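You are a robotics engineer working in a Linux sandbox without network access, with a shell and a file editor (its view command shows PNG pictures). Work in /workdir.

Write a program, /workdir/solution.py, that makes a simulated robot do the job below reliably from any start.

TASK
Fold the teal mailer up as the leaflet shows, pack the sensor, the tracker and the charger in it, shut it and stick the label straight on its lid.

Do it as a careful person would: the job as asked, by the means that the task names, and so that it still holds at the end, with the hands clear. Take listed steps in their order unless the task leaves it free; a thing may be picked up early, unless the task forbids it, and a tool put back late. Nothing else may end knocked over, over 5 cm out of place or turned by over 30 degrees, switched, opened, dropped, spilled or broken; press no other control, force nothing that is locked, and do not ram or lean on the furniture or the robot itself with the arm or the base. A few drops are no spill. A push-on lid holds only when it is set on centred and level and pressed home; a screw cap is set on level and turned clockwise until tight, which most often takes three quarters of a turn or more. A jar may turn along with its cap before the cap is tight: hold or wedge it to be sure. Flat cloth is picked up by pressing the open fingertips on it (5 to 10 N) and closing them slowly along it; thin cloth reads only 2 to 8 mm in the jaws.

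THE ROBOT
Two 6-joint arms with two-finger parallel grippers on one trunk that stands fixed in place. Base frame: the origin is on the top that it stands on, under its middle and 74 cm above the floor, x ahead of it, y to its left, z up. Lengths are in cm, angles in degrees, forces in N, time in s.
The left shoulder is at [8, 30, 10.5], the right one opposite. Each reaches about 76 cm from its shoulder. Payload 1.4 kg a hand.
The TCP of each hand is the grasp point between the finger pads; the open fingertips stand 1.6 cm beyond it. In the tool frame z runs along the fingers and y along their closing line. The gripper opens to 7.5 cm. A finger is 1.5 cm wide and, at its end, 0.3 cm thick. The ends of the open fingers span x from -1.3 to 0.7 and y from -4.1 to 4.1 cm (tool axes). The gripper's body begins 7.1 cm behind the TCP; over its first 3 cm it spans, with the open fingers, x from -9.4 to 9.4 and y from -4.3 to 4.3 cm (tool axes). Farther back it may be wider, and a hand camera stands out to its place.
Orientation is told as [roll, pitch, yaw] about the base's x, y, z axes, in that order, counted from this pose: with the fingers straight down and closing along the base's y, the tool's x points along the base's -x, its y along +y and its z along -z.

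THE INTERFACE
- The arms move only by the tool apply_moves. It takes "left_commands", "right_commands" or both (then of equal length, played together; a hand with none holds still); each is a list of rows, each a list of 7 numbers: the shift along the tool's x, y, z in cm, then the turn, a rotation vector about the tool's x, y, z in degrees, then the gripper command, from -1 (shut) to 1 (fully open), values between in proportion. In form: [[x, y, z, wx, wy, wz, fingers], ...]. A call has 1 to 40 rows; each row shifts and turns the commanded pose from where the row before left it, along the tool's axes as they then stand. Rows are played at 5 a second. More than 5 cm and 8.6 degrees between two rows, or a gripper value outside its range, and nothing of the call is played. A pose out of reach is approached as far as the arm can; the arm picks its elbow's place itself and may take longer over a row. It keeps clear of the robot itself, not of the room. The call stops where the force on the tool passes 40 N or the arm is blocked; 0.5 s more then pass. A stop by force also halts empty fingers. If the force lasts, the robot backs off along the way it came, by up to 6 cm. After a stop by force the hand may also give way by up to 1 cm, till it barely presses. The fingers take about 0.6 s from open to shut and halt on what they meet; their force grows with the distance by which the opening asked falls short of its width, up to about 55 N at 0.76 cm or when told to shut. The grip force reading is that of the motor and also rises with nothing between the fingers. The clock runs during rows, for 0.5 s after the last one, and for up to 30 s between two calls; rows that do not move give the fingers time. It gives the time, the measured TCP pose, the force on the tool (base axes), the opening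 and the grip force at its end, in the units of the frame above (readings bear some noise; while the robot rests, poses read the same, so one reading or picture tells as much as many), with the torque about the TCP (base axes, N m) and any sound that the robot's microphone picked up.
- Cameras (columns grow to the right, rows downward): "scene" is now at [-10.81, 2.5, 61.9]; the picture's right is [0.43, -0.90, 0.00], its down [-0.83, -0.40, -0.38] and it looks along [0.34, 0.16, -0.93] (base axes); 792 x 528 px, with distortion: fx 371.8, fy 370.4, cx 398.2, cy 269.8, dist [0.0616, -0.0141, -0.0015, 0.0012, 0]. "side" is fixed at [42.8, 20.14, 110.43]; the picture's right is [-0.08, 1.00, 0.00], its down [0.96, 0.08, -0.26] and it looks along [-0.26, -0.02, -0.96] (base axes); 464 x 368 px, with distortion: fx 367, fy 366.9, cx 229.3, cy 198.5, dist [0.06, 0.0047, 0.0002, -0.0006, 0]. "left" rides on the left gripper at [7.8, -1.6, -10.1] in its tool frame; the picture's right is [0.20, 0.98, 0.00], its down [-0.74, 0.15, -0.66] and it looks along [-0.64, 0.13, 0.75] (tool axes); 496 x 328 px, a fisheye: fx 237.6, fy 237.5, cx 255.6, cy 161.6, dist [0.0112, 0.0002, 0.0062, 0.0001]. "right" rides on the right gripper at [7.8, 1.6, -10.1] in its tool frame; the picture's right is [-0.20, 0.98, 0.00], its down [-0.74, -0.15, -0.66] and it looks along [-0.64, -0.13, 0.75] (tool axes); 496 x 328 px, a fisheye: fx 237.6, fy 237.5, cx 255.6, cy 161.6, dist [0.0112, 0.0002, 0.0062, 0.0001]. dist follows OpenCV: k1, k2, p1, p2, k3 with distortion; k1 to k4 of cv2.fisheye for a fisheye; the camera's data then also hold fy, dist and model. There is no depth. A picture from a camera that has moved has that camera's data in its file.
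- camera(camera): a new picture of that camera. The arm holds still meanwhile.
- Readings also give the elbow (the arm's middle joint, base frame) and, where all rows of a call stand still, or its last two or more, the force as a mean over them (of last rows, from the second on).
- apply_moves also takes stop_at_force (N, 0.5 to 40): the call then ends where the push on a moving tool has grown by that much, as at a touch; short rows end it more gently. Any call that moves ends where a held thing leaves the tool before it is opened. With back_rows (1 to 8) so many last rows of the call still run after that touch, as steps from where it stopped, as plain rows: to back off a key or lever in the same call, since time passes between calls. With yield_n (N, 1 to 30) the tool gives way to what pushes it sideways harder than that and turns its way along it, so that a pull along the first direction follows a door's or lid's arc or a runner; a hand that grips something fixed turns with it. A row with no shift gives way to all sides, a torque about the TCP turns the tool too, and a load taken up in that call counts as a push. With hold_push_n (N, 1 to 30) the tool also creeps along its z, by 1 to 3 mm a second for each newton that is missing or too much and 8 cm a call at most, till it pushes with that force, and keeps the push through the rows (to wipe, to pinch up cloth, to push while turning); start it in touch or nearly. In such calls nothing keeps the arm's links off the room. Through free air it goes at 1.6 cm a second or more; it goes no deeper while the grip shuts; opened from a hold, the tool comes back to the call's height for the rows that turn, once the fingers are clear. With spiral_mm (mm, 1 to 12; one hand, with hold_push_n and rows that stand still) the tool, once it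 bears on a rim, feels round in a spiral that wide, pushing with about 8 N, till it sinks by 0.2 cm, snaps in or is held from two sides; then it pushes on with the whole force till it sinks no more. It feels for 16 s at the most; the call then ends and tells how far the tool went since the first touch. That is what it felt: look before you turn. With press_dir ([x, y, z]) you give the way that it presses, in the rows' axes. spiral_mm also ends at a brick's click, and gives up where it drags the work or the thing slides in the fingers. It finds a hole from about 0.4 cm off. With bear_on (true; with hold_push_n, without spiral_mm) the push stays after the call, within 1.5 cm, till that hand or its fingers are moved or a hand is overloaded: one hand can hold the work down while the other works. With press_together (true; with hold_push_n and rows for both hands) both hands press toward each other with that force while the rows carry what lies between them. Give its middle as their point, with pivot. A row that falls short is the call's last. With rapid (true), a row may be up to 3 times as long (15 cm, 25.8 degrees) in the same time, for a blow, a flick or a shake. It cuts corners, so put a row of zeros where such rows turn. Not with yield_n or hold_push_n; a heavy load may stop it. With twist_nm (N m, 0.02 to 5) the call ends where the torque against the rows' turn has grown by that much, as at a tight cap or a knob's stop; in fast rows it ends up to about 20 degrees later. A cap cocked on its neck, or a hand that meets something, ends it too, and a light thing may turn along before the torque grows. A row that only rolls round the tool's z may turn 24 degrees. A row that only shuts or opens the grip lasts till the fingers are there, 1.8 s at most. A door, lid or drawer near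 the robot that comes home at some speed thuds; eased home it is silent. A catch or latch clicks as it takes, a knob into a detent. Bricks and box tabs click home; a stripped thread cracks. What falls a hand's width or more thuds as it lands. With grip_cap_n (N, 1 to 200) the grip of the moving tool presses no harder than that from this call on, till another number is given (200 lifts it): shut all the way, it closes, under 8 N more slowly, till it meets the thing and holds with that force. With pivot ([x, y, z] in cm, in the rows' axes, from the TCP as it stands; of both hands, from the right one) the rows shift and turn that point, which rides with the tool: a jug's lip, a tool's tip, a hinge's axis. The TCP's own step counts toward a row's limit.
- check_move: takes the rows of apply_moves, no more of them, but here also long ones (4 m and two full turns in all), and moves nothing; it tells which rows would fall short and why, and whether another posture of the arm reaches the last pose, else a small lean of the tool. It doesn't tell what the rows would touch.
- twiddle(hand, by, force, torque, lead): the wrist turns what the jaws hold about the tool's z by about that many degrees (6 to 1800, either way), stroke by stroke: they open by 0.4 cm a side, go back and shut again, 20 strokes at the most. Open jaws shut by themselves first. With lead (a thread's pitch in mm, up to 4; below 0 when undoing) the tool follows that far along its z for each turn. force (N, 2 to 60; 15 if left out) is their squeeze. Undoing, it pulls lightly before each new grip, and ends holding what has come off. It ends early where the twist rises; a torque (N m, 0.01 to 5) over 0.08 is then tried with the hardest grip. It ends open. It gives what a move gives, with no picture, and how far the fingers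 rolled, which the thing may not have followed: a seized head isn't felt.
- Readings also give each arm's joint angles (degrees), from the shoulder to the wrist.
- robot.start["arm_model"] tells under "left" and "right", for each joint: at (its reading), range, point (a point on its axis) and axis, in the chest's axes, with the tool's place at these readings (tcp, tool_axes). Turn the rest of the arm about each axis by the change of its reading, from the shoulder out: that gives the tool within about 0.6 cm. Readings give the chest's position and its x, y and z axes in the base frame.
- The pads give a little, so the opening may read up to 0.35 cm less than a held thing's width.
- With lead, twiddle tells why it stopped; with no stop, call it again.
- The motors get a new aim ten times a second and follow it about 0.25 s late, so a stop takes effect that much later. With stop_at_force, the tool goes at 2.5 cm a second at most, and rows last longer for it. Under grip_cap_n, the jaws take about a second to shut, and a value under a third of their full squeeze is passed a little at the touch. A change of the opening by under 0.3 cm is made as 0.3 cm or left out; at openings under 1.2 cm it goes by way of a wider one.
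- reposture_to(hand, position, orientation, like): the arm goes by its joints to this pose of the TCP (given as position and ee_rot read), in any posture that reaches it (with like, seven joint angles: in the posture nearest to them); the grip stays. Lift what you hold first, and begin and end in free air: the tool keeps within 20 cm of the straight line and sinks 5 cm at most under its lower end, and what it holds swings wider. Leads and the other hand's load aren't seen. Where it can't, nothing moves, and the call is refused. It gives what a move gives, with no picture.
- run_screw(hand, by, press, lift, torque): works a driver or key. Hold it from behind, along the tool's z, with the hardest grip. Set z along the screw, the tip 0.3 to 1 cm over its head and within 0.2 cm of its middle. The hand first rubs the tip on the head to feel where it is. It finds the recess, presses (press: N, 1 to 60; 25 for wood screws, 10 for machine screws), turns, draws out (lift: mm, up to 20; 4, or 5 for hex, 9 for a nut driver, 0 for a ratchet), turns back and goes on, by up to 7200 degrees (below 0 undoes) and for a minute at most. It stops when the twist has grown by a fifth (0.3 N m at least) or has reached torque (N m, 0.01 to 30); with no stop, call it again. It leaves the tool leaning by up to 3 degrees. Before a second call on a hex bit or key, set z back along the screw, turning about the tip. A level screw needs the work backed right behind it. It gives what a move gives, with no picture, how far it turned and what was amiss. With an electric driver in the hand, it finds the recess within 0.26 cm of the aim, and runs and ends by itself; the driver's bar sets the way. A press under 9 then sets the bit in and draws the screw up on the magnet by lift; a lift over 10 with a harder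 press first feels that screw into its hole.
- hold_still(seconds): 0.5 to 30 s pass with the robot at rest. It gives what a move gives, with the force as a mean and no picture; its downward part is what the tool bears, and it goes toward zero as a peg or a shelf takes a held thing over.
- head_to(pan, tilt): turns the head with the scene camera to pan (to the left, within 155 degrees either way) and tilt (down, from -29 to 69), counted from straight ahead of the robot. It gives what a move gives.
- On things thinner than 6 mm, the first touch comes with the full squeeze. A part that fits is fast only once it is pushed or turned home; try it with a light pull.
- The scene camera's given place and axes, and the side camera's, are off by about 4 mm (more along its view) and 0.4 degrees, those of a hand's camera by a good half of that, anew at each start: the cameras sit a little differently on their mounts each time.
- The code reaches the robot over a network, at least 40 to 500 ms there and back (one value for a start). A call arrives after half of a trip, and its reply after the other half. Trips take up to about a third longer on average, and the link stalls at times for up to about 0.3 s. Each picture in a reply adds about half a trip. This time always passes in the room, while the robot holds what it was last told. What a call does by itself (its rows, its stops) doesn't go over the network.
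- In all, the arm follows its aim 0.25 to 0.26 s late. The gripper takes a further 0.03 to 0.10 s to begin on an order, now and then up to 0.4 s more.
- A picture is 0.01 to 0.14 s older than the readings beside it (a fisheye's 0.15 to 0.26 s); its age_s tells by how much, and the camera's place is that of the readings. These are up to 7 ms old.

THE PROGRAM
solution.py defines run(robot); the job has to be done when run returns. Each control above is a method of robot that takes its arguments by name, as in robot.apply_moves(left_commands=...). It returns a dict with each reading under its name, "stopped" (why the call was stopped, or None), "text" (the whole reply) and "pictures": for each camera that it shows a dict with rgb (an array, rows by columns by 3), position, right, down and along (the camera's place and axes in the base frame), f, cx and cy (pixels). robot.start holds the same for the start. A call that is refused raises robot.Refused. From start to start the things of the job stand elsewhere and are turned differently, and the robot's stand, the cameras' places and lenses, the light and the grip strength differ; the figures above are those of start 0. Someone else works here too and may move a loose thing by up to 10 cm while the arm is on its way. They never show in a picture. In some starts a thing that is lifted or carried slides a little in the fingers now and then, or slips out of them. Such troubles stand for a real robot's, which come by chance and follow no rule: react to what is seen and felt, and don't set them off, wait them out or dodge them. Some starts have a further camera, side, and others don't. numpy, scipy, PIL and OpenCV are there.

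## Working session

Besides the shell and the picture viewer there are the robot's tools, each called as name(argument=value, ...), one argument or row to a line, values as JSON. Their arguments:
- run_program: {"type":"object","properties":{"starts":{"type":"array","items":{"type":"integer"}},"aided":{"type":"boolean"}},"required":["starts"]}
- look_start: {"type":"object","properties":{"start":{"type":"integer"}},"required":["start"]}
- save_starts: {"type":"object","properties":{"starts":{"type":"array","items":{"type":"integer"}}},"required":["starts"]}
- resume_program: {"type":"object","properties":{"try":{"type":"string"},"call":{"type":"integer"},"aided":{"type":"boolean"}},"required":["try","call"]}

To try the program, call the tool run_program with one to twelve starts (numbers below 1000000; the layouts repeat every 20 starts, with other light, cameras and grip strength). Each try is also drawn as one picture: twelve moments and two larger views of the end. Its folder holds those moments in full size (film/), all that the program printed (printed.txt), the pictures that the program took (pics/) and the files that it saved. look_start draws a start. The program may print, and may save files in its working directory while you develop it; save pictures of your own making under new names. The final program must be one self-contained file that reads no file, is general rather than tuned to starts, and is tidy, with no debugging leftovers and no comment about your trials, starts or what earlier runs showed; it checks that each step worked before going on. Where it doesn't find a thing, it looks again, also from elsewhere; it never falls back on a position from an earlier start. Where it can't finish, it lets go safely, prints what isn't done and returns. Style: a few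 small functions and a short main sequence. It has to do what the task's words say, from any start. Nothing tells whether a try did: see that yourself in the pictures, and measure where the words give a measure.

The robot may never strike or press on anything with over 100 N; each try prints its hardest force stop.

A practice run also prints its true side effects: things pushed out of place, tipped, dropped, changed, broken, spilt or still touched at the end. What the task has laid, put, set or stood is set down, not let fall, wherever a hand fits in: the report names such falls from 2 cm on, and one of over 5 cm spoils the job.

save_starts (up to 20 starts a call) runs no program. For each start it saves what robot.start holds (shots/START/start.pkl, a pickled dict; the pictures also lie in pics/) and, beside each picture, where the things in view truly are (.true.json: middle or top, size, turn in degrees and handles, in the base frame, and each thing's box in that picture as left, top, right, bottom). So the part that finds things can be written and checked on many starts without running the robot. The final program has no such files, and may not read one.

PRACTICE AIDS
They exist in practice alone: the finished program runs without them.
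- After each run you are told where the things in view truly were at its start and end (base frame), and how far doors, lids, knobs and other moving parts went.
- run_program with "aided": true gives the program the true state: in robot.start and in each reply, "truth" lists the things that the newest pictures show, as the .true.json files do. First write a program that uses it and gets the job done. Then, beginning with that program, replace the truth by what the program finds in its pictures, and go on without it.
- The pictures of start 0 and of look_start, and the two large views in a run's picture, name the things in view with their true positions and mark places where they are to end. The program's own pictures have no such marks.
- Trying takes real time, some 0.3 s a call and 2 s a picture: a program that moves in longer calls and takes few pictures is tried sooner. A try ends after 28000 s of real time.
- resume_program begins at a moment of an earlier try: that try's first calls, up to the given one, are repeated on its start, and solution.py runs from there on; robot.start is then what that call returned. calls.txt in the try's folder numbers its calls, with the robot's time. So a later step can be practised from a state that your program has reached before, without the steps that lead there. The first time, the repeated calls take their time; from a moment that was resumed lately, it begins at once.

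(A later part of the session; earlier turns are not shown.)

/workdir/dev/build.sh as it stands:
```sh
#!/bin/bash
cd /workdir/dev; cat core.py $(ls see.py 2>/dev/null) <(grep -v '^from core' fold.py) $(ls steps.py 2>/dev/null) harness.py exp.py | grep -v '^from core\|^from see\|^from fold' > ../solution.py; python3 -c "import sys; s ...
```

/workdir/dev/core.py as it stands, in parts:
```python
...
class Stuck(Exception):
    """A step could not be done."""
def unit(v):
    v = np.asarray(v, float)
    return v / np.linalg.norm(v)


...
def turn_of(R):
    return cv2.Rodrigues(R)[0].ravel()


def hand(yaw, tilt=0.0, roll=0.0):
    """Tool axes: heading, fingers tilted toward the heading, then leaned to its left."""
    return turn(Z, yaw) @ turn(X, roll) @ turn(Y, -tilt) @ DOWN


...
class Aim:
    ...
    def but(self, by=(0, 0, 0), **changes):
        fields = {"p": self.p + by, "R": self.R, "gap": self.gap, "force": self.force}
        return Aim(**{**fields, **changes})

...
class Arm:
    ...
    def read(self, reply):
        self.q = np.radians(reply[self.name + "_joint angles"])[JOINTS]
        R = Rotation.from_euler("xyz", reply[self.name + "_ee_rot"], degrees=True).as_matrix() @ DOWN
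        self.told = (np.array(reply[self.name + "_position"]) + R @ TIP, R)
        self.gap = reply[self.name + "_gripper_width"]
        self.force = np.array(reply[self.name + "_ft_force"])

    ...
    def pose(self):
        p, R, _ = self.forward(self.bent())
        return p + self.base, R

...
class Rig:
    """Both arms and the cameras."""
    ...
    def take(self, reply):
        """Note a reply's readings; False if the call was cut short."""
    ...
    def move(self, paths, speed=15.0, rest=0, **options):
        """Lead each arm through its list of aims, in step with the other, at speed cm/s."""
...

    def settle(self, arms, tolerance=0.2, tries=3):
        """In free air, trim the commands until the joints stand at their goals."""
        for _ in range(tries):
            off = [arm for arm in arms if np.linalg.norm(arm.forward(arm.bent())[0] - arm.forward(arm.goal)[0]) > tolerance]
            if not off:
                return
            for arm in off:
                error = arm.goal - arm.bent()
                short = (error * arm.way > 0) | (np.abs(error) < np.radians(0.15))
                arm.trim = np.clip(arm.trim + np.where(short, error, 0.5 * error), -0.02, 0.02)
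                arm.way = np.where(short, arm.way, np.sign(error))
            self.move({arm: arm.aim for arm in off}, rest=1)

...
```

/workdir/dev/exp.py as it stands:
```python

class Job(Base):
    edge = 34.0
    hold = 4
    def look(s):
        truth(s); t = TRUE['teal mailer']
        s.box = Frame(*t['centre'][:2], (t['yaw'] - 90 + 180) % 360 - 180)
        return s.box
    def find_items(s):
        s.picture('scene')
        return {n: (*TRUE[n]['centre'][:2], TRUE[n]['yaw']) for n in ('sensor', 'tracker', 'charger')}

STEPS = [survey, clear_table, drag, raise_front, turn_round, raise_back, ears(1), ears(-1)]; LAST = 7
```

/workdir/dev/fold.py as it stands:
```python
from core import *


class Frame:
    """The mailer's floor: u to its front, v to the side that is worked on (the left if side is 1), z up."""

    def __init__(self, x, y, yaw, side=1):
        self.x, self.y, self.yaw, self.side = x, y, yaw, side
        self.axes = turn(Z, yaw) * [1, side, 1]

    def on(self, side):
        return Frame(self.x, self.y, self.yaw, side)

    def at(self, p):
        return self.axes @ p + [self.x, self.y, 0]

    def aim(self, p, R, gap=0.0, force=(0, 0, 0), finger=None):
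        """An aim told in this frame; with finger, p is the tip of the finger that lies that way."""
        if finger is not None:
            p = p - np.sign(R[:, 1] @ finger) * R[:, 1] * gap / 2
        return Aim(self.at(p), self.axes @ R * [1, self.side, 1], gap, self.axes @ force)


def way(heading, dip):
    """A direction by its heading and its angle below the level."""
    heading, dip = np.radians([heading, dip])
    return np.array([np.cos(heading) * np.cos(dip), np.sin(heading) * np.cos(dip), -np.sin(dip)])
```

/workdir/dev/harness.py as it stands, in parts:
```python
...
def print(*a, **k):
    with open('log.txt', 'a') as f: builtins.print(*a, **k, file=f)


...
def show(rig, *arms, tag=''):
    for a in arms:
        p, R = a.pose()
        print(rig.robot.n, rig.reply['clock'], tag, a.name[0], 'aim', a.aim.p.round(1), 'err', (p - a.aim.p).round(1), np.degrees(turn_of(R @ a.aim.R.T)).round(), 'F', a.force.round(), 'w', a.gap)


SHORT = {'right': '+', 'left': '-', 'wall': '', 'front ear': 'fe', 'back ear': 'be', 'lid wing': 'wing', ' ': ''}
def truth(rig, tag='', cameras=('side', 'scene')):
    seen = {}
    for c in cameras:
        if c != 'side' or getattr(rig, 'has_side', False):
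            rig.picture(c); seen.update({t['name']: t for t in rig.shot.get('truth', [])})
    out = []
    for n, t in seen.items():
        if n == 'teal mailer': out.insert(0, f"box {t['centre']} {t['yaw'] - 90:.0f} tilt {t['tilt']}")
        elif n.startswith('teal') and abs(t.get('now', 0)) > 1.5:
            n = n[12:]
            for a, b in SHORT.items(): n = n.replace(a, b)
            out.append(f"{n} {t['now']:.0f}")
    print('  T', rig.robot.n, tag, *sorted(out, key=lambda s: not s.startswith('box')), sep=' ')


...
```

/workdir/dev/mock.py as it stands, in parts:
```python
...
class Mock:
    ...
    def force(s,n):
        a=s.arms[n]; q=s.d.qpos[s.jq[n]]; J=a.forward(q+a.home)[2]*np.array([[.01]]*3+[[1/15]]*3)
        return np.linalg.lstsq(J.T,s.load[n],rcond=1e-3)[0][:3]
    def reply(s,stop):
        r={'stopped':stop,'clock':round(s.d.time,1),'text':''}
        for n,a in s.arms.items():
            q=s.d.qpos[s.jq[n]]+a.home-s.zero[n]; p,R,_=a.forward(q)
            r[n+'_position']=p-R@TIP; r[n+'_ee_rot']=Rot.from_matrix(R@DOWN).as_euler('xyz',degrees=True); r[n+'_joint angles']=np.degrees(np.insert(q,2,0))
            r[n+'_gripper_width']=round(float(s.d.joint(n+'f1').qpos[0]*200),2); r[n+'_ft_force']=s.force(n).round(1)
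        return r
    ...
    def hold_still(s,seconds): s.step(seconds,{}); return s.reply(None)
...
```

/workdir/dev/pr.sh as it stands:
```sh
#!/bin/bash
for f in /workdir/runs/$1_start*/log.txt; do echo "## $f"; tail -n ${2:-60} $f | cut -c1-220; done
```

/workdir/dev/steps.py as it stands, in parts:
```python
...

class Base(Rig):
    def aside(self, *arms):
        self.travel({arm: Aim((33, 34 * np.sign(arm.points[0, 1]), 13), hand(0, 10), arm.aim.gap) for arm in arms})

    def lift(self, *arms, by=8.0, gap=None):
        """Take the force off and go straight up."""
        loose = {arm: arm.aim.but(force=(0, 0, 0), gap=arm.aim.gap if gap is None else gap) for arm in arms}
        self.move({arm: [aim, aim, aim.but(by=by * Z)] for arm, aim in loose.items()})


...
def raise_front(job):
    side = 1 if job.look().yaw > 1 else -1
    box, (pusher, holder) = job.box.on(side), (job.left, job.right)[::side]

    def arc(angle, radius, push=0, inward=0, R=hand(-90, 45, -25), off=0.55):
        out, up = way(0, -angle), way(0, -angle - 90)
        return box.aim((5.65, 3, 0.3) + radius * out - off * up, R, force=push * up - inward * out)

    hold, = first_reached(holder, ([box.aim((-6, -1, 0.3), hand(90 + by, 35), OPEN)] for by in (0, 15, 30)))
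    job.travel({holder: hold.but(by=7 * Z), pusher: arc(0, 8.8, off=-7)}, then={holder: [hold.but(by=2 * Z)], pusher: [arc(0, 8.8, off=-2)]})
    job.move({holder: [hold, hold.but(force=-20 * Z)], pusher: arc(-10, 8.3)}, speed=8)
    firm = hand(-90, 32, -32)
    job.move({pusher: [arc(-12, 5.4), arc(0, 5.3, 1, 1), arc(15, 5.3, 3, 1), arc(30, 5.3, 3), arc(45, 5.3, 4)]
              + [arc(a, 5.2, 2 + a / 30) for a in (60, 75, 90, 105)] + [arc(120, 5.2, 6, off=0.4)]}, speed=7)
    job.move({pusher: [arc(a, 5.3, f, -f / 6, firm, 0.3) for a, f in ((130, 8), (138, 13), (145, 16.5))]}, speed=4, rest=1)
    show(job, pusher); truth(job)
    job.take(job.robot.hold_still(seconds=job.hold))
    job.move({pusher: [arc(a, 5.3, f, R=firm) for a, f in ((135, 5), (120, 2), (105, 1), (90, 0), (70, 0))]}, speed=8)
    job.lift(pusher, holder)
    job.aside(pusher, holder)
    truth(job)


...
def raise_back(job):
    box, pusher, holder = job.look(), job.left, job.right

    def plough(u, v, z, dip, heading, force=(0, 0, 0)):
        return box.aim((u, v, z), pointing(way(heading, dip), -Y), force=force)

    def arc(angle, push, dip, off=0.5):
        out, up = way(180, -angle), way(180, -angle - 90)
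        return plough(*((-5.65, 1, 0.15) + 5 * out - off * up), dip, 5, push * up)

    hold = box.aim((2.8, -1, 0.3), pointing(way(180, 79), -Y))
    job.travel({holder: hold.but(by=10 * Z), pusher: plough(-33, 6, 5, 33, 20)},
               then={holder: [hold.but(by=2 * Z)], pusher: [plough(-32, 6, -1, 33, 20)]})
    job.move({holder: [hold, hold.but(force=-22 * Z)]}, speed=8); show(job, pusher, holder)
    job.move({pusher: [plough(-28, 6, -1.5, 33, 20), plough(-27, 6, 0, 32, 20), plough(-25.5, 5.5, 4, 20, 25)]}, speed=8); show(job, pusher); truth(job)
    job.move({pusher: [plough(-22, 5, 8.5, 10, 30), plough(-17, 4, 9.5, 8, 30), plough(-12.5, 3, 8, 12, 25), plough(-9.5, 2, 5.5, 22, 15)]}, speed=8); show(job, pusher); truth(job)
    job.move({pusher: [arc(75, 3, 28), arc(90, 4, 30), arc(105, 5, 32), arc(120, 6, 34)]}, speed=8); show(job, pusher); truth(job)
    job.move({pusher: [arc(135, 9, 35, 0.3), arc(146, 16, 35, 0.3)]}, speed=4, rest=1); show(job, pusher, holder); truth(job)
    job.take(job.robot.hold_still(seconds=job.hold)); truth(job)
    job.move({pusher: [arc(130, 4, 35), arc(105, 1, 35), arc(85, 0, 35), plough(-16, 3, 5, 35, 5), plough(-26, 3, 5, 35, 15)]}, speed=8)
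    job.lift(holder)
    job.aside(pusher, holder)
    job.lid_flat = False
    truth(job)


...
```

```bash
cd /workdir/dev; ./pr.sh 020 52
```

```text
## /workdir/runs/020_start11/log.txt
grip right 0 [ 0.    0.5  -0.87] 6 6
62 109.7  r aim [28.5 -7.6  3. ] err [-0.4 -0.5 -0. ] [-1.  1. -1.] F [ 1. -0.  2.] w 0.22
  T 66  box [29.5, -2.6, 0.2] -101 tilt 0 +fe -38 front 90 -fe -38
== 5 turn_round call 67 t 115.6 cpu 0
  T 69  box [29.5, -2.6, 0.2] -101 tilt 0 +fe -38 front 90 -fe -38
71 120.6  l aim [41.5 27.7 -1. ] err [-1.   1.  -0.4] [2. 1. 1.] F [-1.  1.  2.] w 0.0
71 120.6  r aim [28.  -5.2  0.3] err [-0.5 -0.7 -0.4] [-2.  0. -1.] F [-2. -2. 24.] w 0.0
72 122.8  l aim [39.8 21.4  4. ] err [-0.8  1.4 -1.5] [4. 1. 1.] F [ 4.  5. -3.] w 0.0
  T 74  box [29.5, -2.6, 0.2] -101 tilt 1 front 77 tuckflap 2 -fe -38 lid 6 back 7 +fe -38
75 126.7  l aim [33.3  6.3  5.5] err [1.  0.8 0.4] [-0. -3.  2.] F [-1.  2.  2.] w 0.0
  T 77  box [29.5, -2.8, 0.2] -101 tilt 0 lid 101 front 78 back 7 -fe -35 +fe -38
78 128.6  l aim [31.2  0.7  4.7] err [0.9 1.6 0.3] [-1. -0.  2.] F [ 2. 18.  7.] w 0.0
  T 80  box [29.4, -3.3, 0.1] -100 tilt 0 lid 137 front 78 back 14 tuckflap -23 +wing -2 -fe -29 +fe -38
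81 130.6  l aim [30.8 -1.1  3.2] err [-0.6 -1.4  0.6] [-4. -1. -2.] F [ 2. -0. 14.] w 0.0
81 130.6  r aim [28.  -5.2  0.3] err [-0.7 -1.5 -0.5] [-3.  1. -1.] F [-1. -3. 24.] w 0.0
  T 83  box [29.4, -3.5, 0.1] -101 tilt 0 lid 140 front 78 tuckflap -93 back 44 -fe -29 +wing -10 -wing -10
  T 86  box [29.4, -3.5, 0.1] -101 tilt 0 lid 142 front 78 tuckflap -94 back 44 -fe -29 +wing -16 -wing -16
  T 91  box [29.3, -2.3, 0.2] -100 tilt 0 +fe -38 tuckflap -52 lid 86 -wing -5 front 76 +wing -5 back 21 -fe -30
== 6 raise_back call 92 t 146.5 cpu 0
  T 94  box [29.3, -2.3, 0.2] -100 tilt 0 +fe -38 tuckflap -52 lid 86 -wing -5 front 76 +wing -5 back 21 -fe -30
  T 96  box [29.3, -2.3, 0.2] -100 tilt 0 +fe -38 tuckflap -52 lid 86 -wing -5 front 76 +wing -5 back 21 -fe -30
grip right 0 [ 0.    0.17 -0.98] 4 4
99 156.5  r aim [34.9 -2.8  3. ] err [ 0.2 -0.5  0.3] [-0. -1. -1.] F [ 2. -0.  2.] w 0.22
  T 103  box [30.3, -0.4, 0.2] -32 tilt 0 +wing -5 -fe -30
  T 105  box [30.3, -0.4, 0.2] -32 tilt 0 +wing -5 -fe -30
107 167.6  l aim [27.5 14.2  1.8] err [-1.2  0.7 -0.5] [1. 2. 1.] F [ 3.  5. -0.] w 0.0
107 167.6  r aim [26.  -5.4  0.3] err [-0.7 -0.6 -0.1] [-1.  1. -1.] F [ 0. -2. 20.] w 4.5
  T 109  box [30.4, -0.5, 0.2] -32 tilt 0 +wing -5 -fe -30 front 91 back 20 -wing -5
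110 169.9  l aim [34.4 11.8  1.8] err [ 0.6  1.2 -0.7] [ 1. -2.  2.] F [-3.  4.  1.] w 0.0
  T 112  box [32.1, -3.2, 0.2] -53 tilt 0 +be 2 +wing -5 -fe -30 front 91 back 21 -wing -5
113 173.4  l aim [30.4  6.6  1.8] err [ 3.7  4.5 -2.3] [ 6. -7.  4.] F [19. 14.  2.] w 0.0
  T 115  box [30.7, -5.6, 0.2] -57 tilt 0 +be -6 +wing -5 -fe -30 back 6 front 90 -wing -5
     ? IK left 0.4 [  7.  48.  70.  81.  40. -45.]
  T 120  box [31.2, -5.0, 0.2] -57 tilt 0 -fe -30 +wing -5 front 90 tuckflap -52 lid 83
  T 122  box [31.2, -5.0, 0.2] -57 tilt 0 -fe -30 +wing -5 front 90 tuckflap -52 lid 83
     ? IK left 0.7 [  37.   46.   61.   81.   62. -112.]
     ! 123 187.5 right hand out of reach, a: row 24 (row 24: the arm would meet the robot's body; short by 0.4 cm and 2.0 degrees)
     ! 124 188.3 right hand out of reach, a: row 1 (row 1: the arm would meet the robot's body; short by 1.7 cm and 3.0 degrees)
124 188.3  r aim [ 23.1 -28.5   7.5] err [0. 0. 0.] [0. 0. 0.] F [ 2. -1.  3.] w 0.0
124 188.3  l aim [37.5  7.1  9. ] err [0. 0. 0.] [0. 0. 0.] F [-6.  3. -2.] w 4.54
  T 126  box [31.0, -6.2, 0.2] -61 tilt 0 +wing -3 -fe -30 lid 87 tuckflap -52 back 16 +fe -38
     ! 127 189.5 right hand out of reach, a: row 1 (row 1: the arm would meet the robot's body; short by 1.9 cm and 3.0 degrees)
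127 189.5  r aim [ 23.1 -28.5   7.5] err [0. 0. 0.] [0. 0. 0.] F [ 2. -1.  2.] w 0.0
  T 129  box [31.0, -6.2, 0.2] -61 tilt 0 +wing -3 -fe -30 lid 87 tuckflap -52 back 16 +fe -38
     ! 130 190.6 right hand out of reach, a: row 1 (row 1: the arm would meet the robot's body; short by 1.5 cm and 2.0 degrees)
130 190.6  r aim [ 23.1 -28.5   7.5] err [0. 0. 0.] [0. 0. 0.] F [ 1. -1.  2.] w 0.0
  T 132  box [31.0, -6.2, 0.2] -61 tilt 0 +wing -3 -fe -30 lid 86 tuckflap -52 back 16 +fe -38
     ! 133 191.8 right hand out of reach, a: row 1 (row 1: the arm would meet the robot's body; short by 2.1 cm and 4.0 degrees)
     ? IK left 2.4 [ 29.  21.  66.  81.  67. -87.]
     ? IK left 1.1 [-8.  5. 95. 71. 89. -8.]
  T 137  box [30.9, -6.7, 0.2] -63 tilt 0 -fe -30 front 90 +wing -3 tuckflap -52 +fe -38
== 7 step call 138 t 200.3 cpu 1
## /workdir/runs/020_start19/log.txt
  T 66  box [28.1, -0.6, 0.2] -99 tilt 0 +fe -18 front 87
  T 68  box [28.1, -0.6, 0.2] -99 tilt 0 +fe -18 front 87
grip right 0 [ 0.    0.17 -0.98] 1 1
71 156.1  r aim [28.5 -7.6  3. ] err [ 0.  -0.5 -0.1] [-1. -0. -2.] F [1. 2. 6.] w 0.2
  T 75  box [29.7, -2.6, 0.2] -102 tilt 0 +fe -18 front 88 -fe -18
== 5 turn_round call 76 t 164.7 cpu 1
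  T 78  box [29.7, -2.6, 0.2] -102 tilt 0 +fe -18 front 88 -fe -18
80 171.1  l aim [42.2 27.5 -1. ] err [-0.8  0.8 -0.2] [1. 1. 0.] F [-0.  1.  3.] w 0.0
80 171.1  r aim [28.1 -5.1  0.3] err [-0.7 -0.7 -0.6] [-2.  1. -1.] F [ 1. -0. 23.] w 0.0
81 173.6  l aim [40.4 21.2  4. ] err [-0.7  1.4 -1.3] [3. 1. 1.] F [ 4.  5. -2.] w 0.0
  T 83  box [29.7, -2.7, 0.1] -102 tilt 0 front 76 tuckflap 2 -fe -18 lid 6 back 7 +fe -18
84 178.8  l aim [33.6  6.3  5.5] err [1.  0.6 0.7] [-0. -3.  2.] F [-2.  1.  4.] w 0.0
  T 86  box [29.7, -2.8, 0.1] -102 tilt 0 lid 100 front 76 back 6 -fe -18 +fe -18
87 182.0  l aim [31.4  0.7  4.7] err [1.  1.6 0.2] [-1. -0.  2.] F [ 0. 17.  6.] w 0.0
  T 89  box [29.7, -2.9, 0.1] -103 tilt 0 lid 137 front 76 back 15 tuckflap -25 +wing -3 -fe -18 -wing -3 +fe -18
90 185.2  l aim [31.  -1.2  3.2] err [-0.4 -0.9  0.7] [-3. -1. -1.] F [ 2.  2. 16.] w 0.0
90 185.2  r aim [28.1 -5.1  0.3] err [-0.8 -1.  -0.7] [-2.  2. -2.] F [ 0. -2. 25.] w 0.0
  T 92  box [29.7, -3.1, 0.1] -103 tilt 0 lid 141 front 76 tuckflap -89 back 43 +wing -12 -fe -18 -wing -12
  T 95  box [29.7, -3.0, 0.1] -103 tilt 0 lid 142 front 76 tuckflap -90 back 43 +wing -16 -fe -18 -wing -16
  T 100  box [29.5, -2.1, 0.2] -103 tilt 0 +fe -18 tuckflap -48 -wing -4 lid 86 front 74 back 21 +wing -5 -fe -18
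== 6 raise_back call 101 t 205.4 cpu 0
  T 103  box [29.5, -2.1, 0.2] -103 tilt 0 +fe -18 tuckflap -48 -wing -4 lid 86 front 74 back 21 +wing -5 -fe -18
  T 105  box [29.5, -2.1, 0.2] -103 tilt 0 +fe -18 tuckflap -48 -wing -4 lid 86 front 74 back 21 +wing -5 -fe -18
grip right 0 [ 0.    0.17 -0.98] 5 5
108 219.2  r aim [34.9 -2.8  3. ] err [ 0.  -0.4  0.2] [ 0. -0. -1.] F [ 1. -1.  3.] w 0.2
  T 112  box [30.3, -0.5, 0.2] -31 tilt 0 +wing -5 -fe -18 tuckflap -48
  T 114  box [30.3, -0.5, 0.2] -31 tilt 0 +wing -5 -fe -18 tuckflap -48
116 233.5  l aim [27.2 14.1  1.8] err [-1.2  0.6 -0.6] [1. 2. 1.] F [3. 5. 1.] w 0.0
116 233.5  r aim [26.1 -5.6  0.3] err [-0.8 -0.6 -0.4] [-1.  2. -1.] F [-0. -2. 21.] w 4.52
  T 118  box [30.3, -0.5, 0.2] -32 tilt 0 +wing -5 -fe -18 front 88 back 19 -wing -4
119 237.1  l aim [34.2 11.8  1.8] err [ 0.5  1.2 -0.5] [ 2. -2.  2.] F [-4.  4.  1.] w 0.0
  T 121  box [32.6, -3.1, 0.2] -53 tilt 0 +wing -5 -fe -18 front 88 back 20 -wing -4
122 241.9  l aim [30.3  6.5  1.8] err [ 3.9  4.  -1.7] [ 5. -5.  6.] F [20. 16.  2.] w 0.0
  T 124  box [31.5, -5.3, 0.3] -59 tilt 1 +be -10 +wing -15 -fe -18 front 87 back 14 -wing -4 lid 96
  T 129  box [31.9, -4.8, 0.2] -59 tilt 0 -fe -18 +wing -5 front 87 tuckflap -48 lid 85 back 17
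  T 131  box [31.9, -4.8, 0.2] -59 tilt 0 -fe -18 +wing -5 front 87 tuckflap -48 lid 85 back 17
     ! 132 259.9 right hand out of reach, a: row 21 (row 21: the arm would meet the robot's body; short by 0.5 cm and 2.0 degrees)
     ! 133 261.1 right hand out of reach, a: row 1 (row 1: the arm would meet the robot's body; short by 1.5 cm and 3.0 degrees)
133 261.1  r aim [ 23.7 -28.8   8. ] err [0. 0. 0.] [0. 0. 0.] F [ 1. -1.  2.] w 0.0
133 261.1  l aim [38.8 11.1  9.8] err [0. 0. 0.] [0. 0. 0.] F [-2.  0.  2.] w 4.56
  T 135  box [31.9, -4.8, 0.2] -59 tilt 0 +wing -5 -fe -18 tuckflap -48 lid 85 back 17
     ! 136 263.5 right hand out of reach, a: row 1 (row 1: the arm would meet the robot's body; short by 2.0 cm and 3.0 degrees)
136 263.5  r aim [ 23.7 -28.8   8. ] err [0. 0. 0.] [0. 0. 0.] F [ 2. -1.  2.] w 0.0
  T 138  box [31.9, -4.8, 0.2] -59 tilt 0 +wing -5 -fe -18 tuckflap -48 lid 85 back 17
     ! 139 265.9 right hand out of reach, a: row 1 (row 1: the arm would meet the robot's body; short by 1.6 cm and 2.0 degrees)
139 265.9  r aim [ 23.7 -28.8   8. ] err [0. 0. 0.] [0. 0. 0.] F [3. 0. 2.] w 0.0
  T 141  box [31.9, -4.8, 0.2] -59 tilt 0 +wing -5 -fe -18 tuckflap -48 lid 85 back 17
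     ! 142 268.4 right hand out of reach, a: row 1 (row 1: the arm would meet the robot's body; short by 2.1 cm and 4.0 degrees)
     ? IK left 2.1 [ 26.  19.  65.  88.  69. -80.]
     ? IK left 0.9 [-9. -1. 99. 72. 88. -9.]
  T 146  box [31.9, -4.8, 0.2] -59 tilt 0 -fe -18 +wing -5 front 87 tuckflap -48 lid 85 back 17
== 7 step call 147 t 278.3 cpu 1
```

```bash
cd /workdir/dev
python3 - <<'EOF'
s=open('steps.py').read()
a=s.index("    job.move({pusher: [plough(-28, 6, -1.5, 33, 20)"); b=s.index("    job.move({pusher: [arc(75, 3, 28)")
s=s[:a]+'''    job.move({pusher: [plough(-28, 6, -1.5, 33, 20), plough(-27, 6, 0, 32, 20), plough(-25.5, 5.5, 4, 20, 25)]}, speed=8)
    for a in [(-24, 5, 6.5, 15, 28), (-23, 5, 9, 10, 30), (-21, 5, 11, 8, 30), (-18.5, 4, 12, 8, 30), (-16, 4, 12, 8, 30), (-14, 4, 10.5, 8, 30), (-12.5, 3, 8, 12, 25), (-11, 2.5, 6, 18, 20), (-9.5, 2, 5, 22, 15)]:
        job.move({pusher: plough(*a)}, speed=8); print(a, (box.axes.T @ (pusher.pose()[0] - box.at((0,0,0)))).round(1), pusher.force.round()); truth(job, cameras=('side',))
    raise Stuck('dev')
'''+s[b:]
open('steps.py','w').write(s)
EOF
./build.sh
```

```text
(no output)
```

resume_program(
  try="020_start11",
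  call=67,
  aided=true,
)

```text
start 11: the program ran to its end; ended at 134 s after 23 calls; force stops 0; side effects: kit mailer is still touched; kit mailer back is still touched; kit mailer front is still touched; kit mailer lid is still touched; picture: runs/021_start11/film.png
truly, at the start (base frame, cm): teal mailer middle [25.8, 9.1, 0.2], turned 92.0 degrees; sensor middle [24.7, -21.1, 0.9], turned 88.0 degrees; teal mailer inside top [25.4, 9.1, 0.3], turned 92.0 degrees; tracker middle [13.4, -19.8, 0.9], turned 118.0 degrees; charger middle [1.3, -14.4, 0.9], turned 87.0 degrees; label middle [13.2, 53.2, 7.5], turned 119.0 degrees; teal mailer right front ear middle [34.1, 21.3, 0.2], turned to -0.0 degrees (shut 90.0, open 0.0); teal mailer right inner wall middle [25.3, 29.0, 0.2], turned to 0.0 degrees (shut 90.0, open 0.0); teal mailer right wall top middle [25.4, 25.6, 0.2], turned to 0.0 degrees (shut 90.0, open 0.0); teal mailer right outer wall middle [25.5, 22.1, 0.2], turned to -0.0 degrees (shut 90.0, open 0.0); teal mailer front wall middle [34.6, 9.3, 0.2], turned to -0.0 degrees (shut 90.0, open 0.0); teal mailer left inner wall middle [26.4, -10.8, 0.2], turned to 0.0 degrees (shut 90.0, open 0.0); teal mailer right back ear middle [16.8, 20.8, 0.2], turned to 0.0 degrees (shut 90.0, open 0.0); teal mailer left wall top middle [26.3, -7.4, 0.2], turned to 0.0 degrees (shut 90.0, open 0.0); teal mailer left front ear middle [34.8, -2.6, 0.2], turned to -0.0 degrees (shut 90.0, open 0.0); teal mailer left outer wall middle [26.2, -3.9, 0.2], turned to -0.0 degrees (shut 90.0, open 0.0)
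truly, at the end (base frame, cm): teal mailer middle [29.5, -2.8, 0.2], turned -11.0 degrees; sensor middle [28.4, -31.4, 0.9], turned 85.0 degrees; teal mailer inside top [29.6, -2.4, 0.3], turned -11.0 degrees; tracker middle [12.6, -24.3, 0.9], turned 115.0 degrees; charger middle [1.3, -14.4, 0.9], turned 87.0 degrees; label middle [13.2, 53.2, 7.5], turned 119.0 degrees; teal mailer front wall middle [28.4, -9.0, 3.2], turned to 78.2 degrees (shut 90.0, open 0.0); teal mailer lid middle [32.2, 11.0, 8.5], turned to 8.1 degrees (shut 90.0, open 0.0); teal mailer back wall middle [31.1, 5.1, 2.3], turned to 41.1 degrees (shut 90.0, open 0.0); teal mailer left front ear middle [16.8, -8.2, 2.9], turned to -36.1 degrees (shut 90.0, open 0.0); teal mailer right lid wing middle [43.0, 8.9, 8.4], turned to 0.1 degrees (shut 90.0, open 0.0); teal mailer right back ear middle [42.8, 2.8, 2.1], turned to 0.1 degrees (shut 90.0, open 0.0); teal mailer left outer wall middle [16.8, -0.3, 0.2], turned to 0.1 degrees (shut 90.0, open 0.0); teal mailer tuck flap middle [33.2, 16.2, 14.8], turned to 0.9 degrees (shut 90.0, open 0.0); teal mailer left lid wing middle [21.4, 13.0, 8.6], turned to 1.1 degrees (shut 90.0, open 0.0); teal mailer right front ear middle [39.4, -12.6, 2.7], turned to -38.2 degrees (shut 90.0, open 0.0)
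truly, parts that move: teal mailer right front ear turns from 90 (shut) to 0 (open) degrees: -0 at the start, -72.6 to -0 on the way, -38.2 at the end; teal mailer right inner wall turns from 90 (shut) to 0 (open) degrees: 0 at the start, 0 to 0 on the way, 0 at the end; teal mailer right wall top turns from 90 (shut) to 0 (open) degrees: 0 at the start, 0 to 0 on the way, -0 at the end; teal mailer right outer wall turns from 90 (shut) to 0 (open) degrees: -0 at the start, -0.5 to -0 on the way, -0.5 at the end; teal mailer front wall turns from 90 (shut) to 0 (open) degrees: -0 at the start, -0 to 159.4 on the way, 78.2 at the end; teal mailer left inner wall turns from 90 (shut) to 0 (open) degrees: 0 at the start, 0 to 0 on the way, 0 at the end; teal mailer right back ear turns from 90 (shut) to 0 (open) degrees: 0 at the start, 0 to 0.1 on the way, 0.1 at the end; teal mailer left wall top turns from 90 (shut) to 0 (open) degrees: 0 at the start, 0 to 0 on the way, 0 at the end
```

```bash
cd /workdir/dev; ./pr.sh 021 52
```

```text
## /workdir/runs/021_start11/log.txt
resumed /workdir/runs/020_start11/ck_5.mark
  T 69  box [29.5, -2.6, 0.2] -101 tilt 0 +fe -38 front 90 -fe -38
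71 120.5  l aim [41.5 27.7 -1. ] err [-1.   1.  -0.4] [2. 1. 1.] F [0. 1. 2.] w 0.0
71 120.5  r aim [28.  -5.2  0.3] err [-0.5 -0.7 -0.4] [-2.  0. -1.] F [-1. -1. 24.] w 0.0
(-24, 5, 6.5, 15, 28) [-24.9   4.    5.1] [ 3.  6. -1.]
  T 74  box [29.5, -2.6, 0.2] -101 tilt 0 front 78 tuckflap 3 lid 10 -fe -38 back 12 +fe -38
(-23, 5, 9, 10, 30) [-23.7   4.    7.4] [ 4.  5. -3.]
  T 76  box [29.5, -2.6, 0.2] -101 tilt 0 front 78 tuckflap 4 lid 12 -fe -38 back 16 +fe -38
(-21, 5, 11, 8, 30) [-21.7   4.4   9.4] [ 4.  4. -2.]
  T 78  box [29.5, -2.7, 0.2] -101 tilt 0 front 78 tuckflap 3 lid 12 -fe -37 back 25 +fe -38
(-18.5, 4, 12, 8, 30) [-19.2   3.4  10.9] [ 5.  4. -2.]
  T 80  box [29.5, -2.7, 0.2] -101 tilt 0 front 78 lid 11 -fe -37 back 34 +fe -38
(-16, 4, 12, 8, 30) [-16.7   3.6  12.3] [ 4.  2. -1.]
  T 82  box [29.5, -2.7, 0.2] -101 tilt 0 front 78 lid 17 -fe -37 back 40 +fe -38
(-14, 4, 10.5, 8, 30) [-14.7   3.4   9.2] [1. 3. 1.]
  T 84  box [29.5, -2.7, 0.2] -101 tilt 0 front 78 lid 14 -fe -37 back 40 +fe -38
(-12.5, 3, 8, 12, 25) [-13.3   2.6   7. ] [-3.  2.  1.]
  T 86  box [29.5, -2.7, 0.2] -101 tilt 0 lid 11 front 78 back 40 -fe -37 +fe -38
(-11, 2.5, 6, 18, 20) [-12.    2.5   5.3] [-4.  2.  0.]
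  T 88  box [29.5, -2.8, 0.2] -101 tilt 0 lid 8 front 78 back 39 -fe -36 +fe -38
(-9.5, 2, 5, 22, 15) [-10.5   2.    4. ] [-4.  1. -1.]
  T 90  box [29.5, -2.8, 0.2] -101 tilt 0 front 78 lid 8 back 41 -fe -36 +fe -38
STUCK dev
```

```bash
cd /workdir/dev; python3 - <<'EOF'
s=open('steps.py').read()
a=s.index("    job.move({pusher: [plough(-28, 6, -1.5, 33, 20)"); b=s.index("    job.move({pusher: [arc(135, 9, 35")
s=s[:a]+'''    job.move({pusher: [plough(*knot) for knot in PLOUGH]}, speed=8); local(job, box, pusher); truth(job)
    job.move({pusher: [arc(45, 2, 22), arc(60, 3, 25), arc(75, 3, 28)]}, speed=8); local(job, box, pusher); truth(job)
    job.move({pusher: [arc(90, 4, 30), arc(105, 5, 32), arc(120, 6, 34)]}, speed=8); local(job, box, pusher); truth(job)
'''+s[b:]
s=s.replace("(-5.65, 1, 0.15) + 5 * out","(-5.65, 1, 0.15) + 4.8 * out").replace("(2.8, -1, 0.3)","(2.4, -1, 0.3)").replace("show(job, pusher, holder); truth(job)\n    job.take(job.robot.hold_still(seconds=job.hold)); truth(job)\n    job.move({pusher: [arc(130","local(job, box, pusher, holder); truth(job)\n    job.take(job.robot.hold_still(seconds=job.hold)); truth(job)\n    job.move({pusher: [arc(130")
s=s.replace("\n\nclass Base(Rig):","""PLOUGH = [(-28, 6, -1.5, 33, 20), (-27, 6, 0, 32, 20), (-25.5, 5.5, 4, 20, 25), (-23, 5, 9, 10, 30), (-21, 5, 11, 8, 30),
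          (-18, 4, 12.5, 8, 30), (-16, 4, 12, 8, 30), (-14.5, 4, 9.5, 8, 30), (-12.5, 4, 5.5, 12, 25), (-10.5, 3, 3, 18, 20)]


class Base(Rig):""",1)
open('steps.py','w').write(s)
s=open('harness.py').read()
s=s.replace("SHORT = {","""def local(rig, box, *arms):
    for a in arms:
        at = lambda p: (box.axes.T @ (p - box.at((0, 0, 0)))).round(1)
        p, R = a.pose()
        print(rig.robot.n, rig.reply['clock'], a.name[0], 'aim', at(a.aim.p), 'is', at(p), 'rot', round(np.degrees(np.linalg.norm(turn_of(R @ a.aim.R.T)))), 'F', (box.axes.T @ a.force).round(), 'w', a.gap)


SHORT = {""")
s=s.replace("cameras=('side', 'scene')","cameras=('side',)").replace("    seen = {}\n","    seen = {}\n    if not getattr(rig, 'has_side', False): cameras = ('scene',)\n")
open('harness.py','w').write(s)
s=open('exp.py').read()
s=s.replace("truth(s); t =","truth(s, cameras=('side', 'scene')); t =").replace("LAST = 7","LAST = 6")
open('exp.py','w').write(s)
EOF
./build.sh
```

```text
(no output)
```

resume_program(
  try="020_start11",
  call=67,
  aided=true,
)

```text
start 11: the program ran to its end; ended at 147 s after 19 calls; force stops 0; side effects: none; picture: runs/022_start11/film.png
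truly, at the start (base frame, cm): teal mailer middle [25.8, 9.1, 0.2], turned 92.0 degrees; sensor middle [24.7, -21.1, 0.9], turned 88.0 degrees; teal mailer inside top [25.4, 9.1, 0.3], turned 92.0 degrees; tracker middle [13.4, -19.8, 0.9], turned 118.0 degrees; charger middle [1.3, -14.4, 0.9], turned 87.0 degrees; label middle [13.2, 53.2, 7.5], turned 119.0 degrees; teal mailer right front ear middle [34.1, 21.3, 0.2], turned to -0.0 degrees (shut 90.0, open 0.0); teal mailer right inner wall middle [25.3, 29.0, 0.2], turned to 0.0 degrees (shut 90.0, open 0.0); teal mailer right wall top middle [25.4, 25.6, 0.2], turned to 0.0 degrees (shut 90.0, open 0.0); teal mailer right outer wall middle [25.5, 22.1, 0.2], turned to -0.0 degrees (shut 90.0, open 0.0); teal mailer front wall middle [34.6, 9.3, 0.2], turned to -0.0 degrees (shut 90.0, open 0.0); teal mailer left inner wall middle [26.4, -10.8, 0.2], turned to 0.0 degrees (shut 90.0, open 0.0); teal mailer right back ear middle [16.8, 20.8, 0.2], turned to 0.0 degrees (shut 90.0, open 0.0); teal mailer left wall top middle [26.3, -7.4, 0.2], turned to 0.0 degrees (shut 90.0, open 0.0); teal mailer left front ear middle [34.8, -2.6, 0.2], turned to -0.0 degrees (shut 90.0, open 0.0); teal mailer left outer wall middle [26.2, -3.9, 0.2], turned to -0.0 degrees (shut 90.0, open 0.0)
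truly, at the end (base frame, cm): teal mailer middle [29.4, -3.0, 0.2], turned -11.0 degrees; sensor middle [28.4, -31.4, 0.9], turned 85.0 degrees; teal mailer inside top [29.5, -2.6, 0.3], turned -11.0 degrees; tracker middle [12.6, -24.3, 0.9], turned 115.0 degrees; charger middle [1.3, -14.4, 0.9], turned 87.0 degrees; label middle [13.2, 53.2, 7.5], turned 119.0 degrees; teal mailer tuck flap middle [32.9, 14.0, 15.8], turned to -1.4 degrees (shut 90.0, open 0.0); teal mailer right front ear middle [39.1, -12.7, 2.9], turned to -38.2 degrees (shut 90.0, open 0.0); teal mailer lid middle [31.7, 8.2, 10.0], turned to -29.0 degrees (shut 90.0, open 0.0); teal mailer left lid wing middle [20.9, 10.4, 10.1], turned to 1.0 degrees (shut 90.0, open 0.0); teal mailer front wall middle [28.2, -9.0, 3.2], turned to 80.6 degrees (shut 90.0, open 0.0); label feeder middle [9.7, 51.2, 3.8], turned 119.0 degrees; teal mailer right lid wing middle [42.5, 6.0, 10.1], turned to 0.1 degrees (shut 90.0, open 0.0); teal mailer left front ear middle [16.7, -8.2, 2.9], turned to -37.4 degrees (shut 90.0, open 0.0); teal mailer back wall middle [30.7, 3.5, 3.2], turned to 73.4 degrees (shut 90.0, open 0.0); teal mailer left back ear middle [19.0, 5.8, 3.0], turned to -0.7 degrees (shut 90.0, open 0.0)
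truly, parts that move: teal mailer right front ear turns from 90 (shut) to 0 (open) degrees: -0 at the start, -38.2 to -0 on the way, -38.2 at the end; teal mailer right inner wall turns from 90 (shut) to 0 (open) degrees: 0 at the start, 0 to 0 on the way, 0 at the end; teal mailer right wall top turns from 90 (shut) to 0 (open) degrees: 0 at the start, 0 to 0 on the way, 0 at the end; teal mailer right outer wall turns from 90 (shut) to 0 (open) degrees: -0 at the start, -0.5 to -0 on the way, -0.5 at the end; teal mailer front wall turns from 90 (shut) to 0 (open) degrees: -0 at the start, -0 to 90 on the way, 80.6 at the end; teal mailer left inner wall turns from 90 (shut) to 0 (open) degrees: 0 at the start, 0 to 0 on the way, 0 at the end; teal mailer right back ear turns from 90 (shut) to 0 (open) degrees: 0 at the start, -8.1 to 0.1 on the way, -0.7 at the end; teal mailer left wall top turns from 90 (shut) to 0 (open) degrees: 0 at the start, 0 to 0 on the way, 0 at the end
```

```bash
cd /workdir/dev; ./pr.sh 022 52
```

```text
## /workdir/runs/022_start11/log.txt
resumed /workdir/runs/020_start11/ck_5.mark
  T 69  box [29.5, -2.6, 0.2] -101 tilt 0 +fe -38 front 90 -fe -38
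71 120.5  l aim [41.5 27.7 -1. ] err [-1.   1.  -0.4] [2. 1. 1.] F [0. 1. 2.] w 0.0
71 120.5  r aim [28.1 -4.8  0.3] err [-0.5 -0.7 -0.4] [-2.  1. -1.] F [ 0.  0. 23.] w 0.0
72 126.6 l aim [-10.5   3.    3. ] is [-11.3   2.6   2.5] rot 1 F [-1. -3.  1.] w 0.0
  T 73  box [29.5, -2.7, 0.1] -101 tilt 0 front 81 lid 8 back 32 -fe -38 +fe -38
74 128.4 l aim [-7.4  1.   4.7] is [-8.2  0.8  3.5] rot 2 F [-6.  0. -4.] w 0.0
  T 75  box [29.5, -2.7, 0.1] -101 tilt 0 back 55 front 81 lid 3 -fe -38 +fe -38
76 129.7 l aim [-3.7  1.   4.6] is [-5.   0.2  2.9] rot 3 F [-12.  -3.   2.] w 0.0
  T 77  box [29.5, -2.7, 0.1] -101 tilt 0 back 101 front 81 lid -3 -fe -38 +fe -38
78 131.5 l aim [-1.8  1.   3.1] is [-3.4  0.1  1.9] rot 4 F [-17.   1.  19.] w 0.0
78 131.5 r aim [ 2.4 -1.   0.3] is [ 3.4 -1.5 -0.2] rot 2 F [ 1.  1. 24.] w 0.0
  T 79  box [29.5, -2.8, 0.1] -101 tilt 0 back 137 front 81 lid -54 -fe -37 -be -4 +be -4 +fe -38
  T 81  box [29.4, -3.0, 0.1] -101 tilt 0 back 139 front 81 lid -56 -fe -37 -be -8 +be -8 +fe -38
  T 85  box [29.4, -3.0, 0.2] -101 tilt 0 +fe -38 lid -29 front 81 -fe -37 back 73
== 6 raise_back call 86 t 146.9 cpu 0
```

```bash
cd /workdir/dev
python3 - <<'EOF'
s=open('core.py').read()
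s=s.replace('''    def settle(self''','''    def guide(self, arm, aims, speed=8.0, drift=(0, 0, 0)):
        """Go through the aims one by one, making up for the lag, but not where the hand presses hard."""
        for aim in aims:
            self.move({arm: aim.but(by=drift)}, speed)
            lag = aim.p - arm.pose()[0]
            if np.linalg.norm(aim.force) > 7:
                lag -= unit(aim.force) * (unit(aim.force) @ lag)
            drift = np.clip(drift + 0.7 * lag, -2.5, 2.5)
        return drift

    def settle(self''')
open('core.py','w').write(s)
s=open('steps.py').read()
a=s.index("    job.move({pusher: [arc(45, 2, 22)"); b=s.index("    job.move({pusher: [arc(130, 4, 35)")
s=s[:a]+'''    drift = np.zeros(3)
    for knot in [(35, 1, 20), (45, 2, 22), (60, 3, 25), (80, 4, 28), (100, 5, 31), (120, 6, 34), (135, 10, 35, 0.3), (146, 15, 35, 0.3), (152, 18, 35, 0.3)]:
        drift = job.guide(pusher, [arc(*knot)], drift=drift); local(job, box, pusher)
        if knot[0] > 110: truth(job)
    job.take(job.robot.hold_still(seconds=job.hold)); local(job, box, pusher, holder); truth(job)
'''+s[b:]
open('steps.py','w').write(s)
EOF
sed -i 's/LAST = 6/LAST = 7/' exp.py; sed -i 's/show(job, pusher, holder); truth(job)/local(job, box, pusher, holder); truth(job)/; s/show(job, pusher); truth(job)/local(job, box, pusher); truth(job)/' steps.py; ./build.sh
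```

```text
(no output)
```

resume_program(
  try="020_start11",
  call=67,
  aided=true,
)

```text
start 11: the program ran to its end; ended at 211 s after 64 calls; force stops 0; side effects: none; picture: runs/023_start11/film.png
truly, at the start (base frame, cm): teal mailer middle [25.8, 9.1, 0.2], turned 92.0 degrees; sensor middle [24.7, -21.1, 0.9], turned 88.0 degrees; teal mailer inside top [25.4, 9.1, 0.3], turned 92.0 degrees; tracker middle [13.4, -19.8, 0.9], turned 118.0 degrees; charger middle [1.3, -14.4, 0.9], turned 87.0 degrees; label middle [13.2, 53.2, 7.5], turned 119.0 degrees; teal mailer right front ear middle [34.1, 21.3, 0.2], turned to -0.0 degrees (shut 90.0, open 0.0); teal mailer right inner wall middle [25.3, 29.0, 0.2], turned to 0.0 degrees (shut 90.0, open 0.0); teal mailer right wall top middle [25.4, 25.6, 0.2], turned to 0.0 degrees (shut 90.0, open 0.0); teal mailer right outer wall middle [25.5, 22.1, 0.2], turned to -0.0 degrees (shut 90.0, open 0.0); teal mailer front wall middle [34.6, 9.3, 0.2], turned to -0.0 degrees (shut 90.0, open 0.0); teal mailer left inner wall middle [26.4, -10.8, 0.2], turned to 0.0 degrees (shut 90.0, open 0.0); teal mailer right back ear middle [16.8, 20.8, 0.2], turned to 0.0 degrees (shut 90.0, open 0.0); teal mailer left wall top middle [26.3, -7.4, 0.2], turned to 0.0 degrees (shut 90.0, open 0.0); teal mailer left front ear middle [34.8, -2.6, 0.2], turned to -0.0 degrees (shut 90.0, open 0.0); teal mailer left outer wall middle [26.2, -3.9, 0.2], turned to -0.0 degrees (shut 90.0, open 0.0)
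truly, at the end (base frame, cm): teal mailer middle [30.5, 0.0, 0.2], turned 58.0 degrees; sensor middle [28.4, -31.4, 0.9], turned 85.0 degrees; teal mailer inside top [30.2, 0.3, 0.3], turned 58.0 degrees; tracker middle [12.6, -24.3, 0.9], turned 115.0 degrees; charger middle [1.3, -14.4, 0.9], turned 87.0 degrees; label middle [13.2, 53.2, 7.5], turned 119.0 degrees; teal mailer right lid wing middle [24.9, 16.4, 8.4], turned to 0.1 degrees (shut 90.0, open 0.0); teal mailer right inner wall middle [40.9, 17.0, 0.2], turned to -0.0 degrees (shut 90.0, open 0.0); teal mailer right back ear middle [31.7, 11.3, 3.9], turned to 73.6 degrees (shut 90.0, open 0.0); teal mailer left inner wall middle [20.1, -16.9, 0.2], turned to -0.0 degrees (shut 90.0, open 0.0); teal mailer right wall top middle [39.1, 14.1, 0.2], turned to -0.0 degrees (shut 90.0, open 0.0); teal mailer left front ear middle [28.5, -10.3, 3.6], turned to 81.4 degrees (shut 90.0, open 0.0); teal mailer left wall top middle [21.9, -14.0, 0.2], turned to 0.0 degrees (shut 90.0, open 0.0); teal mailer right outer wall middle [37.3, 11.1, 0.2], turned to 0.3 degrees (shut 90.0, open 0.0); teal mailer left outer wall middle [23.7, -11.0, 0.2], turned to 0.0 degrees (shut 90.0, open 0.0); label feeder middle [9.7, 51.2, 3.8], turned 119.0 degrees
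truly, parts that move: teal mailer right front ear turns from 90 (shut) to 0 (open) degrees: -0 at the start, -38.2 to -0 on the way, -38.1 at the end; teal mailer right inner wall turns from 90 (shut) to 0 (open) degrees: 0 at the start, 0 to 0 on the way, -0 at the end; teal mailer right wall top turns from 90 (shut) to 0 (open) degrees: 0 at the start, 0 to 0 on the way, -0 at the end; teal mailer right outer wall turns from 90 (shut) to 0 (open) degrees: -0 at the start, -0.5 to 0.9 on the way, 0.3 at the end; teal mailer front wall turns from 90 (shut) to 0 (open) degrees: -0 at the start, -0 to 90.9 on the way, 79.6 at the end; teal mailer left inner wall turns from 90 (shut) to 0 (open) degrees: 0 at the start, 0 to 0 on the way, -0 at the end; teal mailer right back ear turns from 90 (shut) to 0 (open) degrees: 0 at the start, -28.2 to 172 on the way, 73.6 at the end; teal mailer left wall top turns from 90 (shut) to 0 (open) degrees: 0 at the start, 0 to 0 on the way, 0 at the end
```

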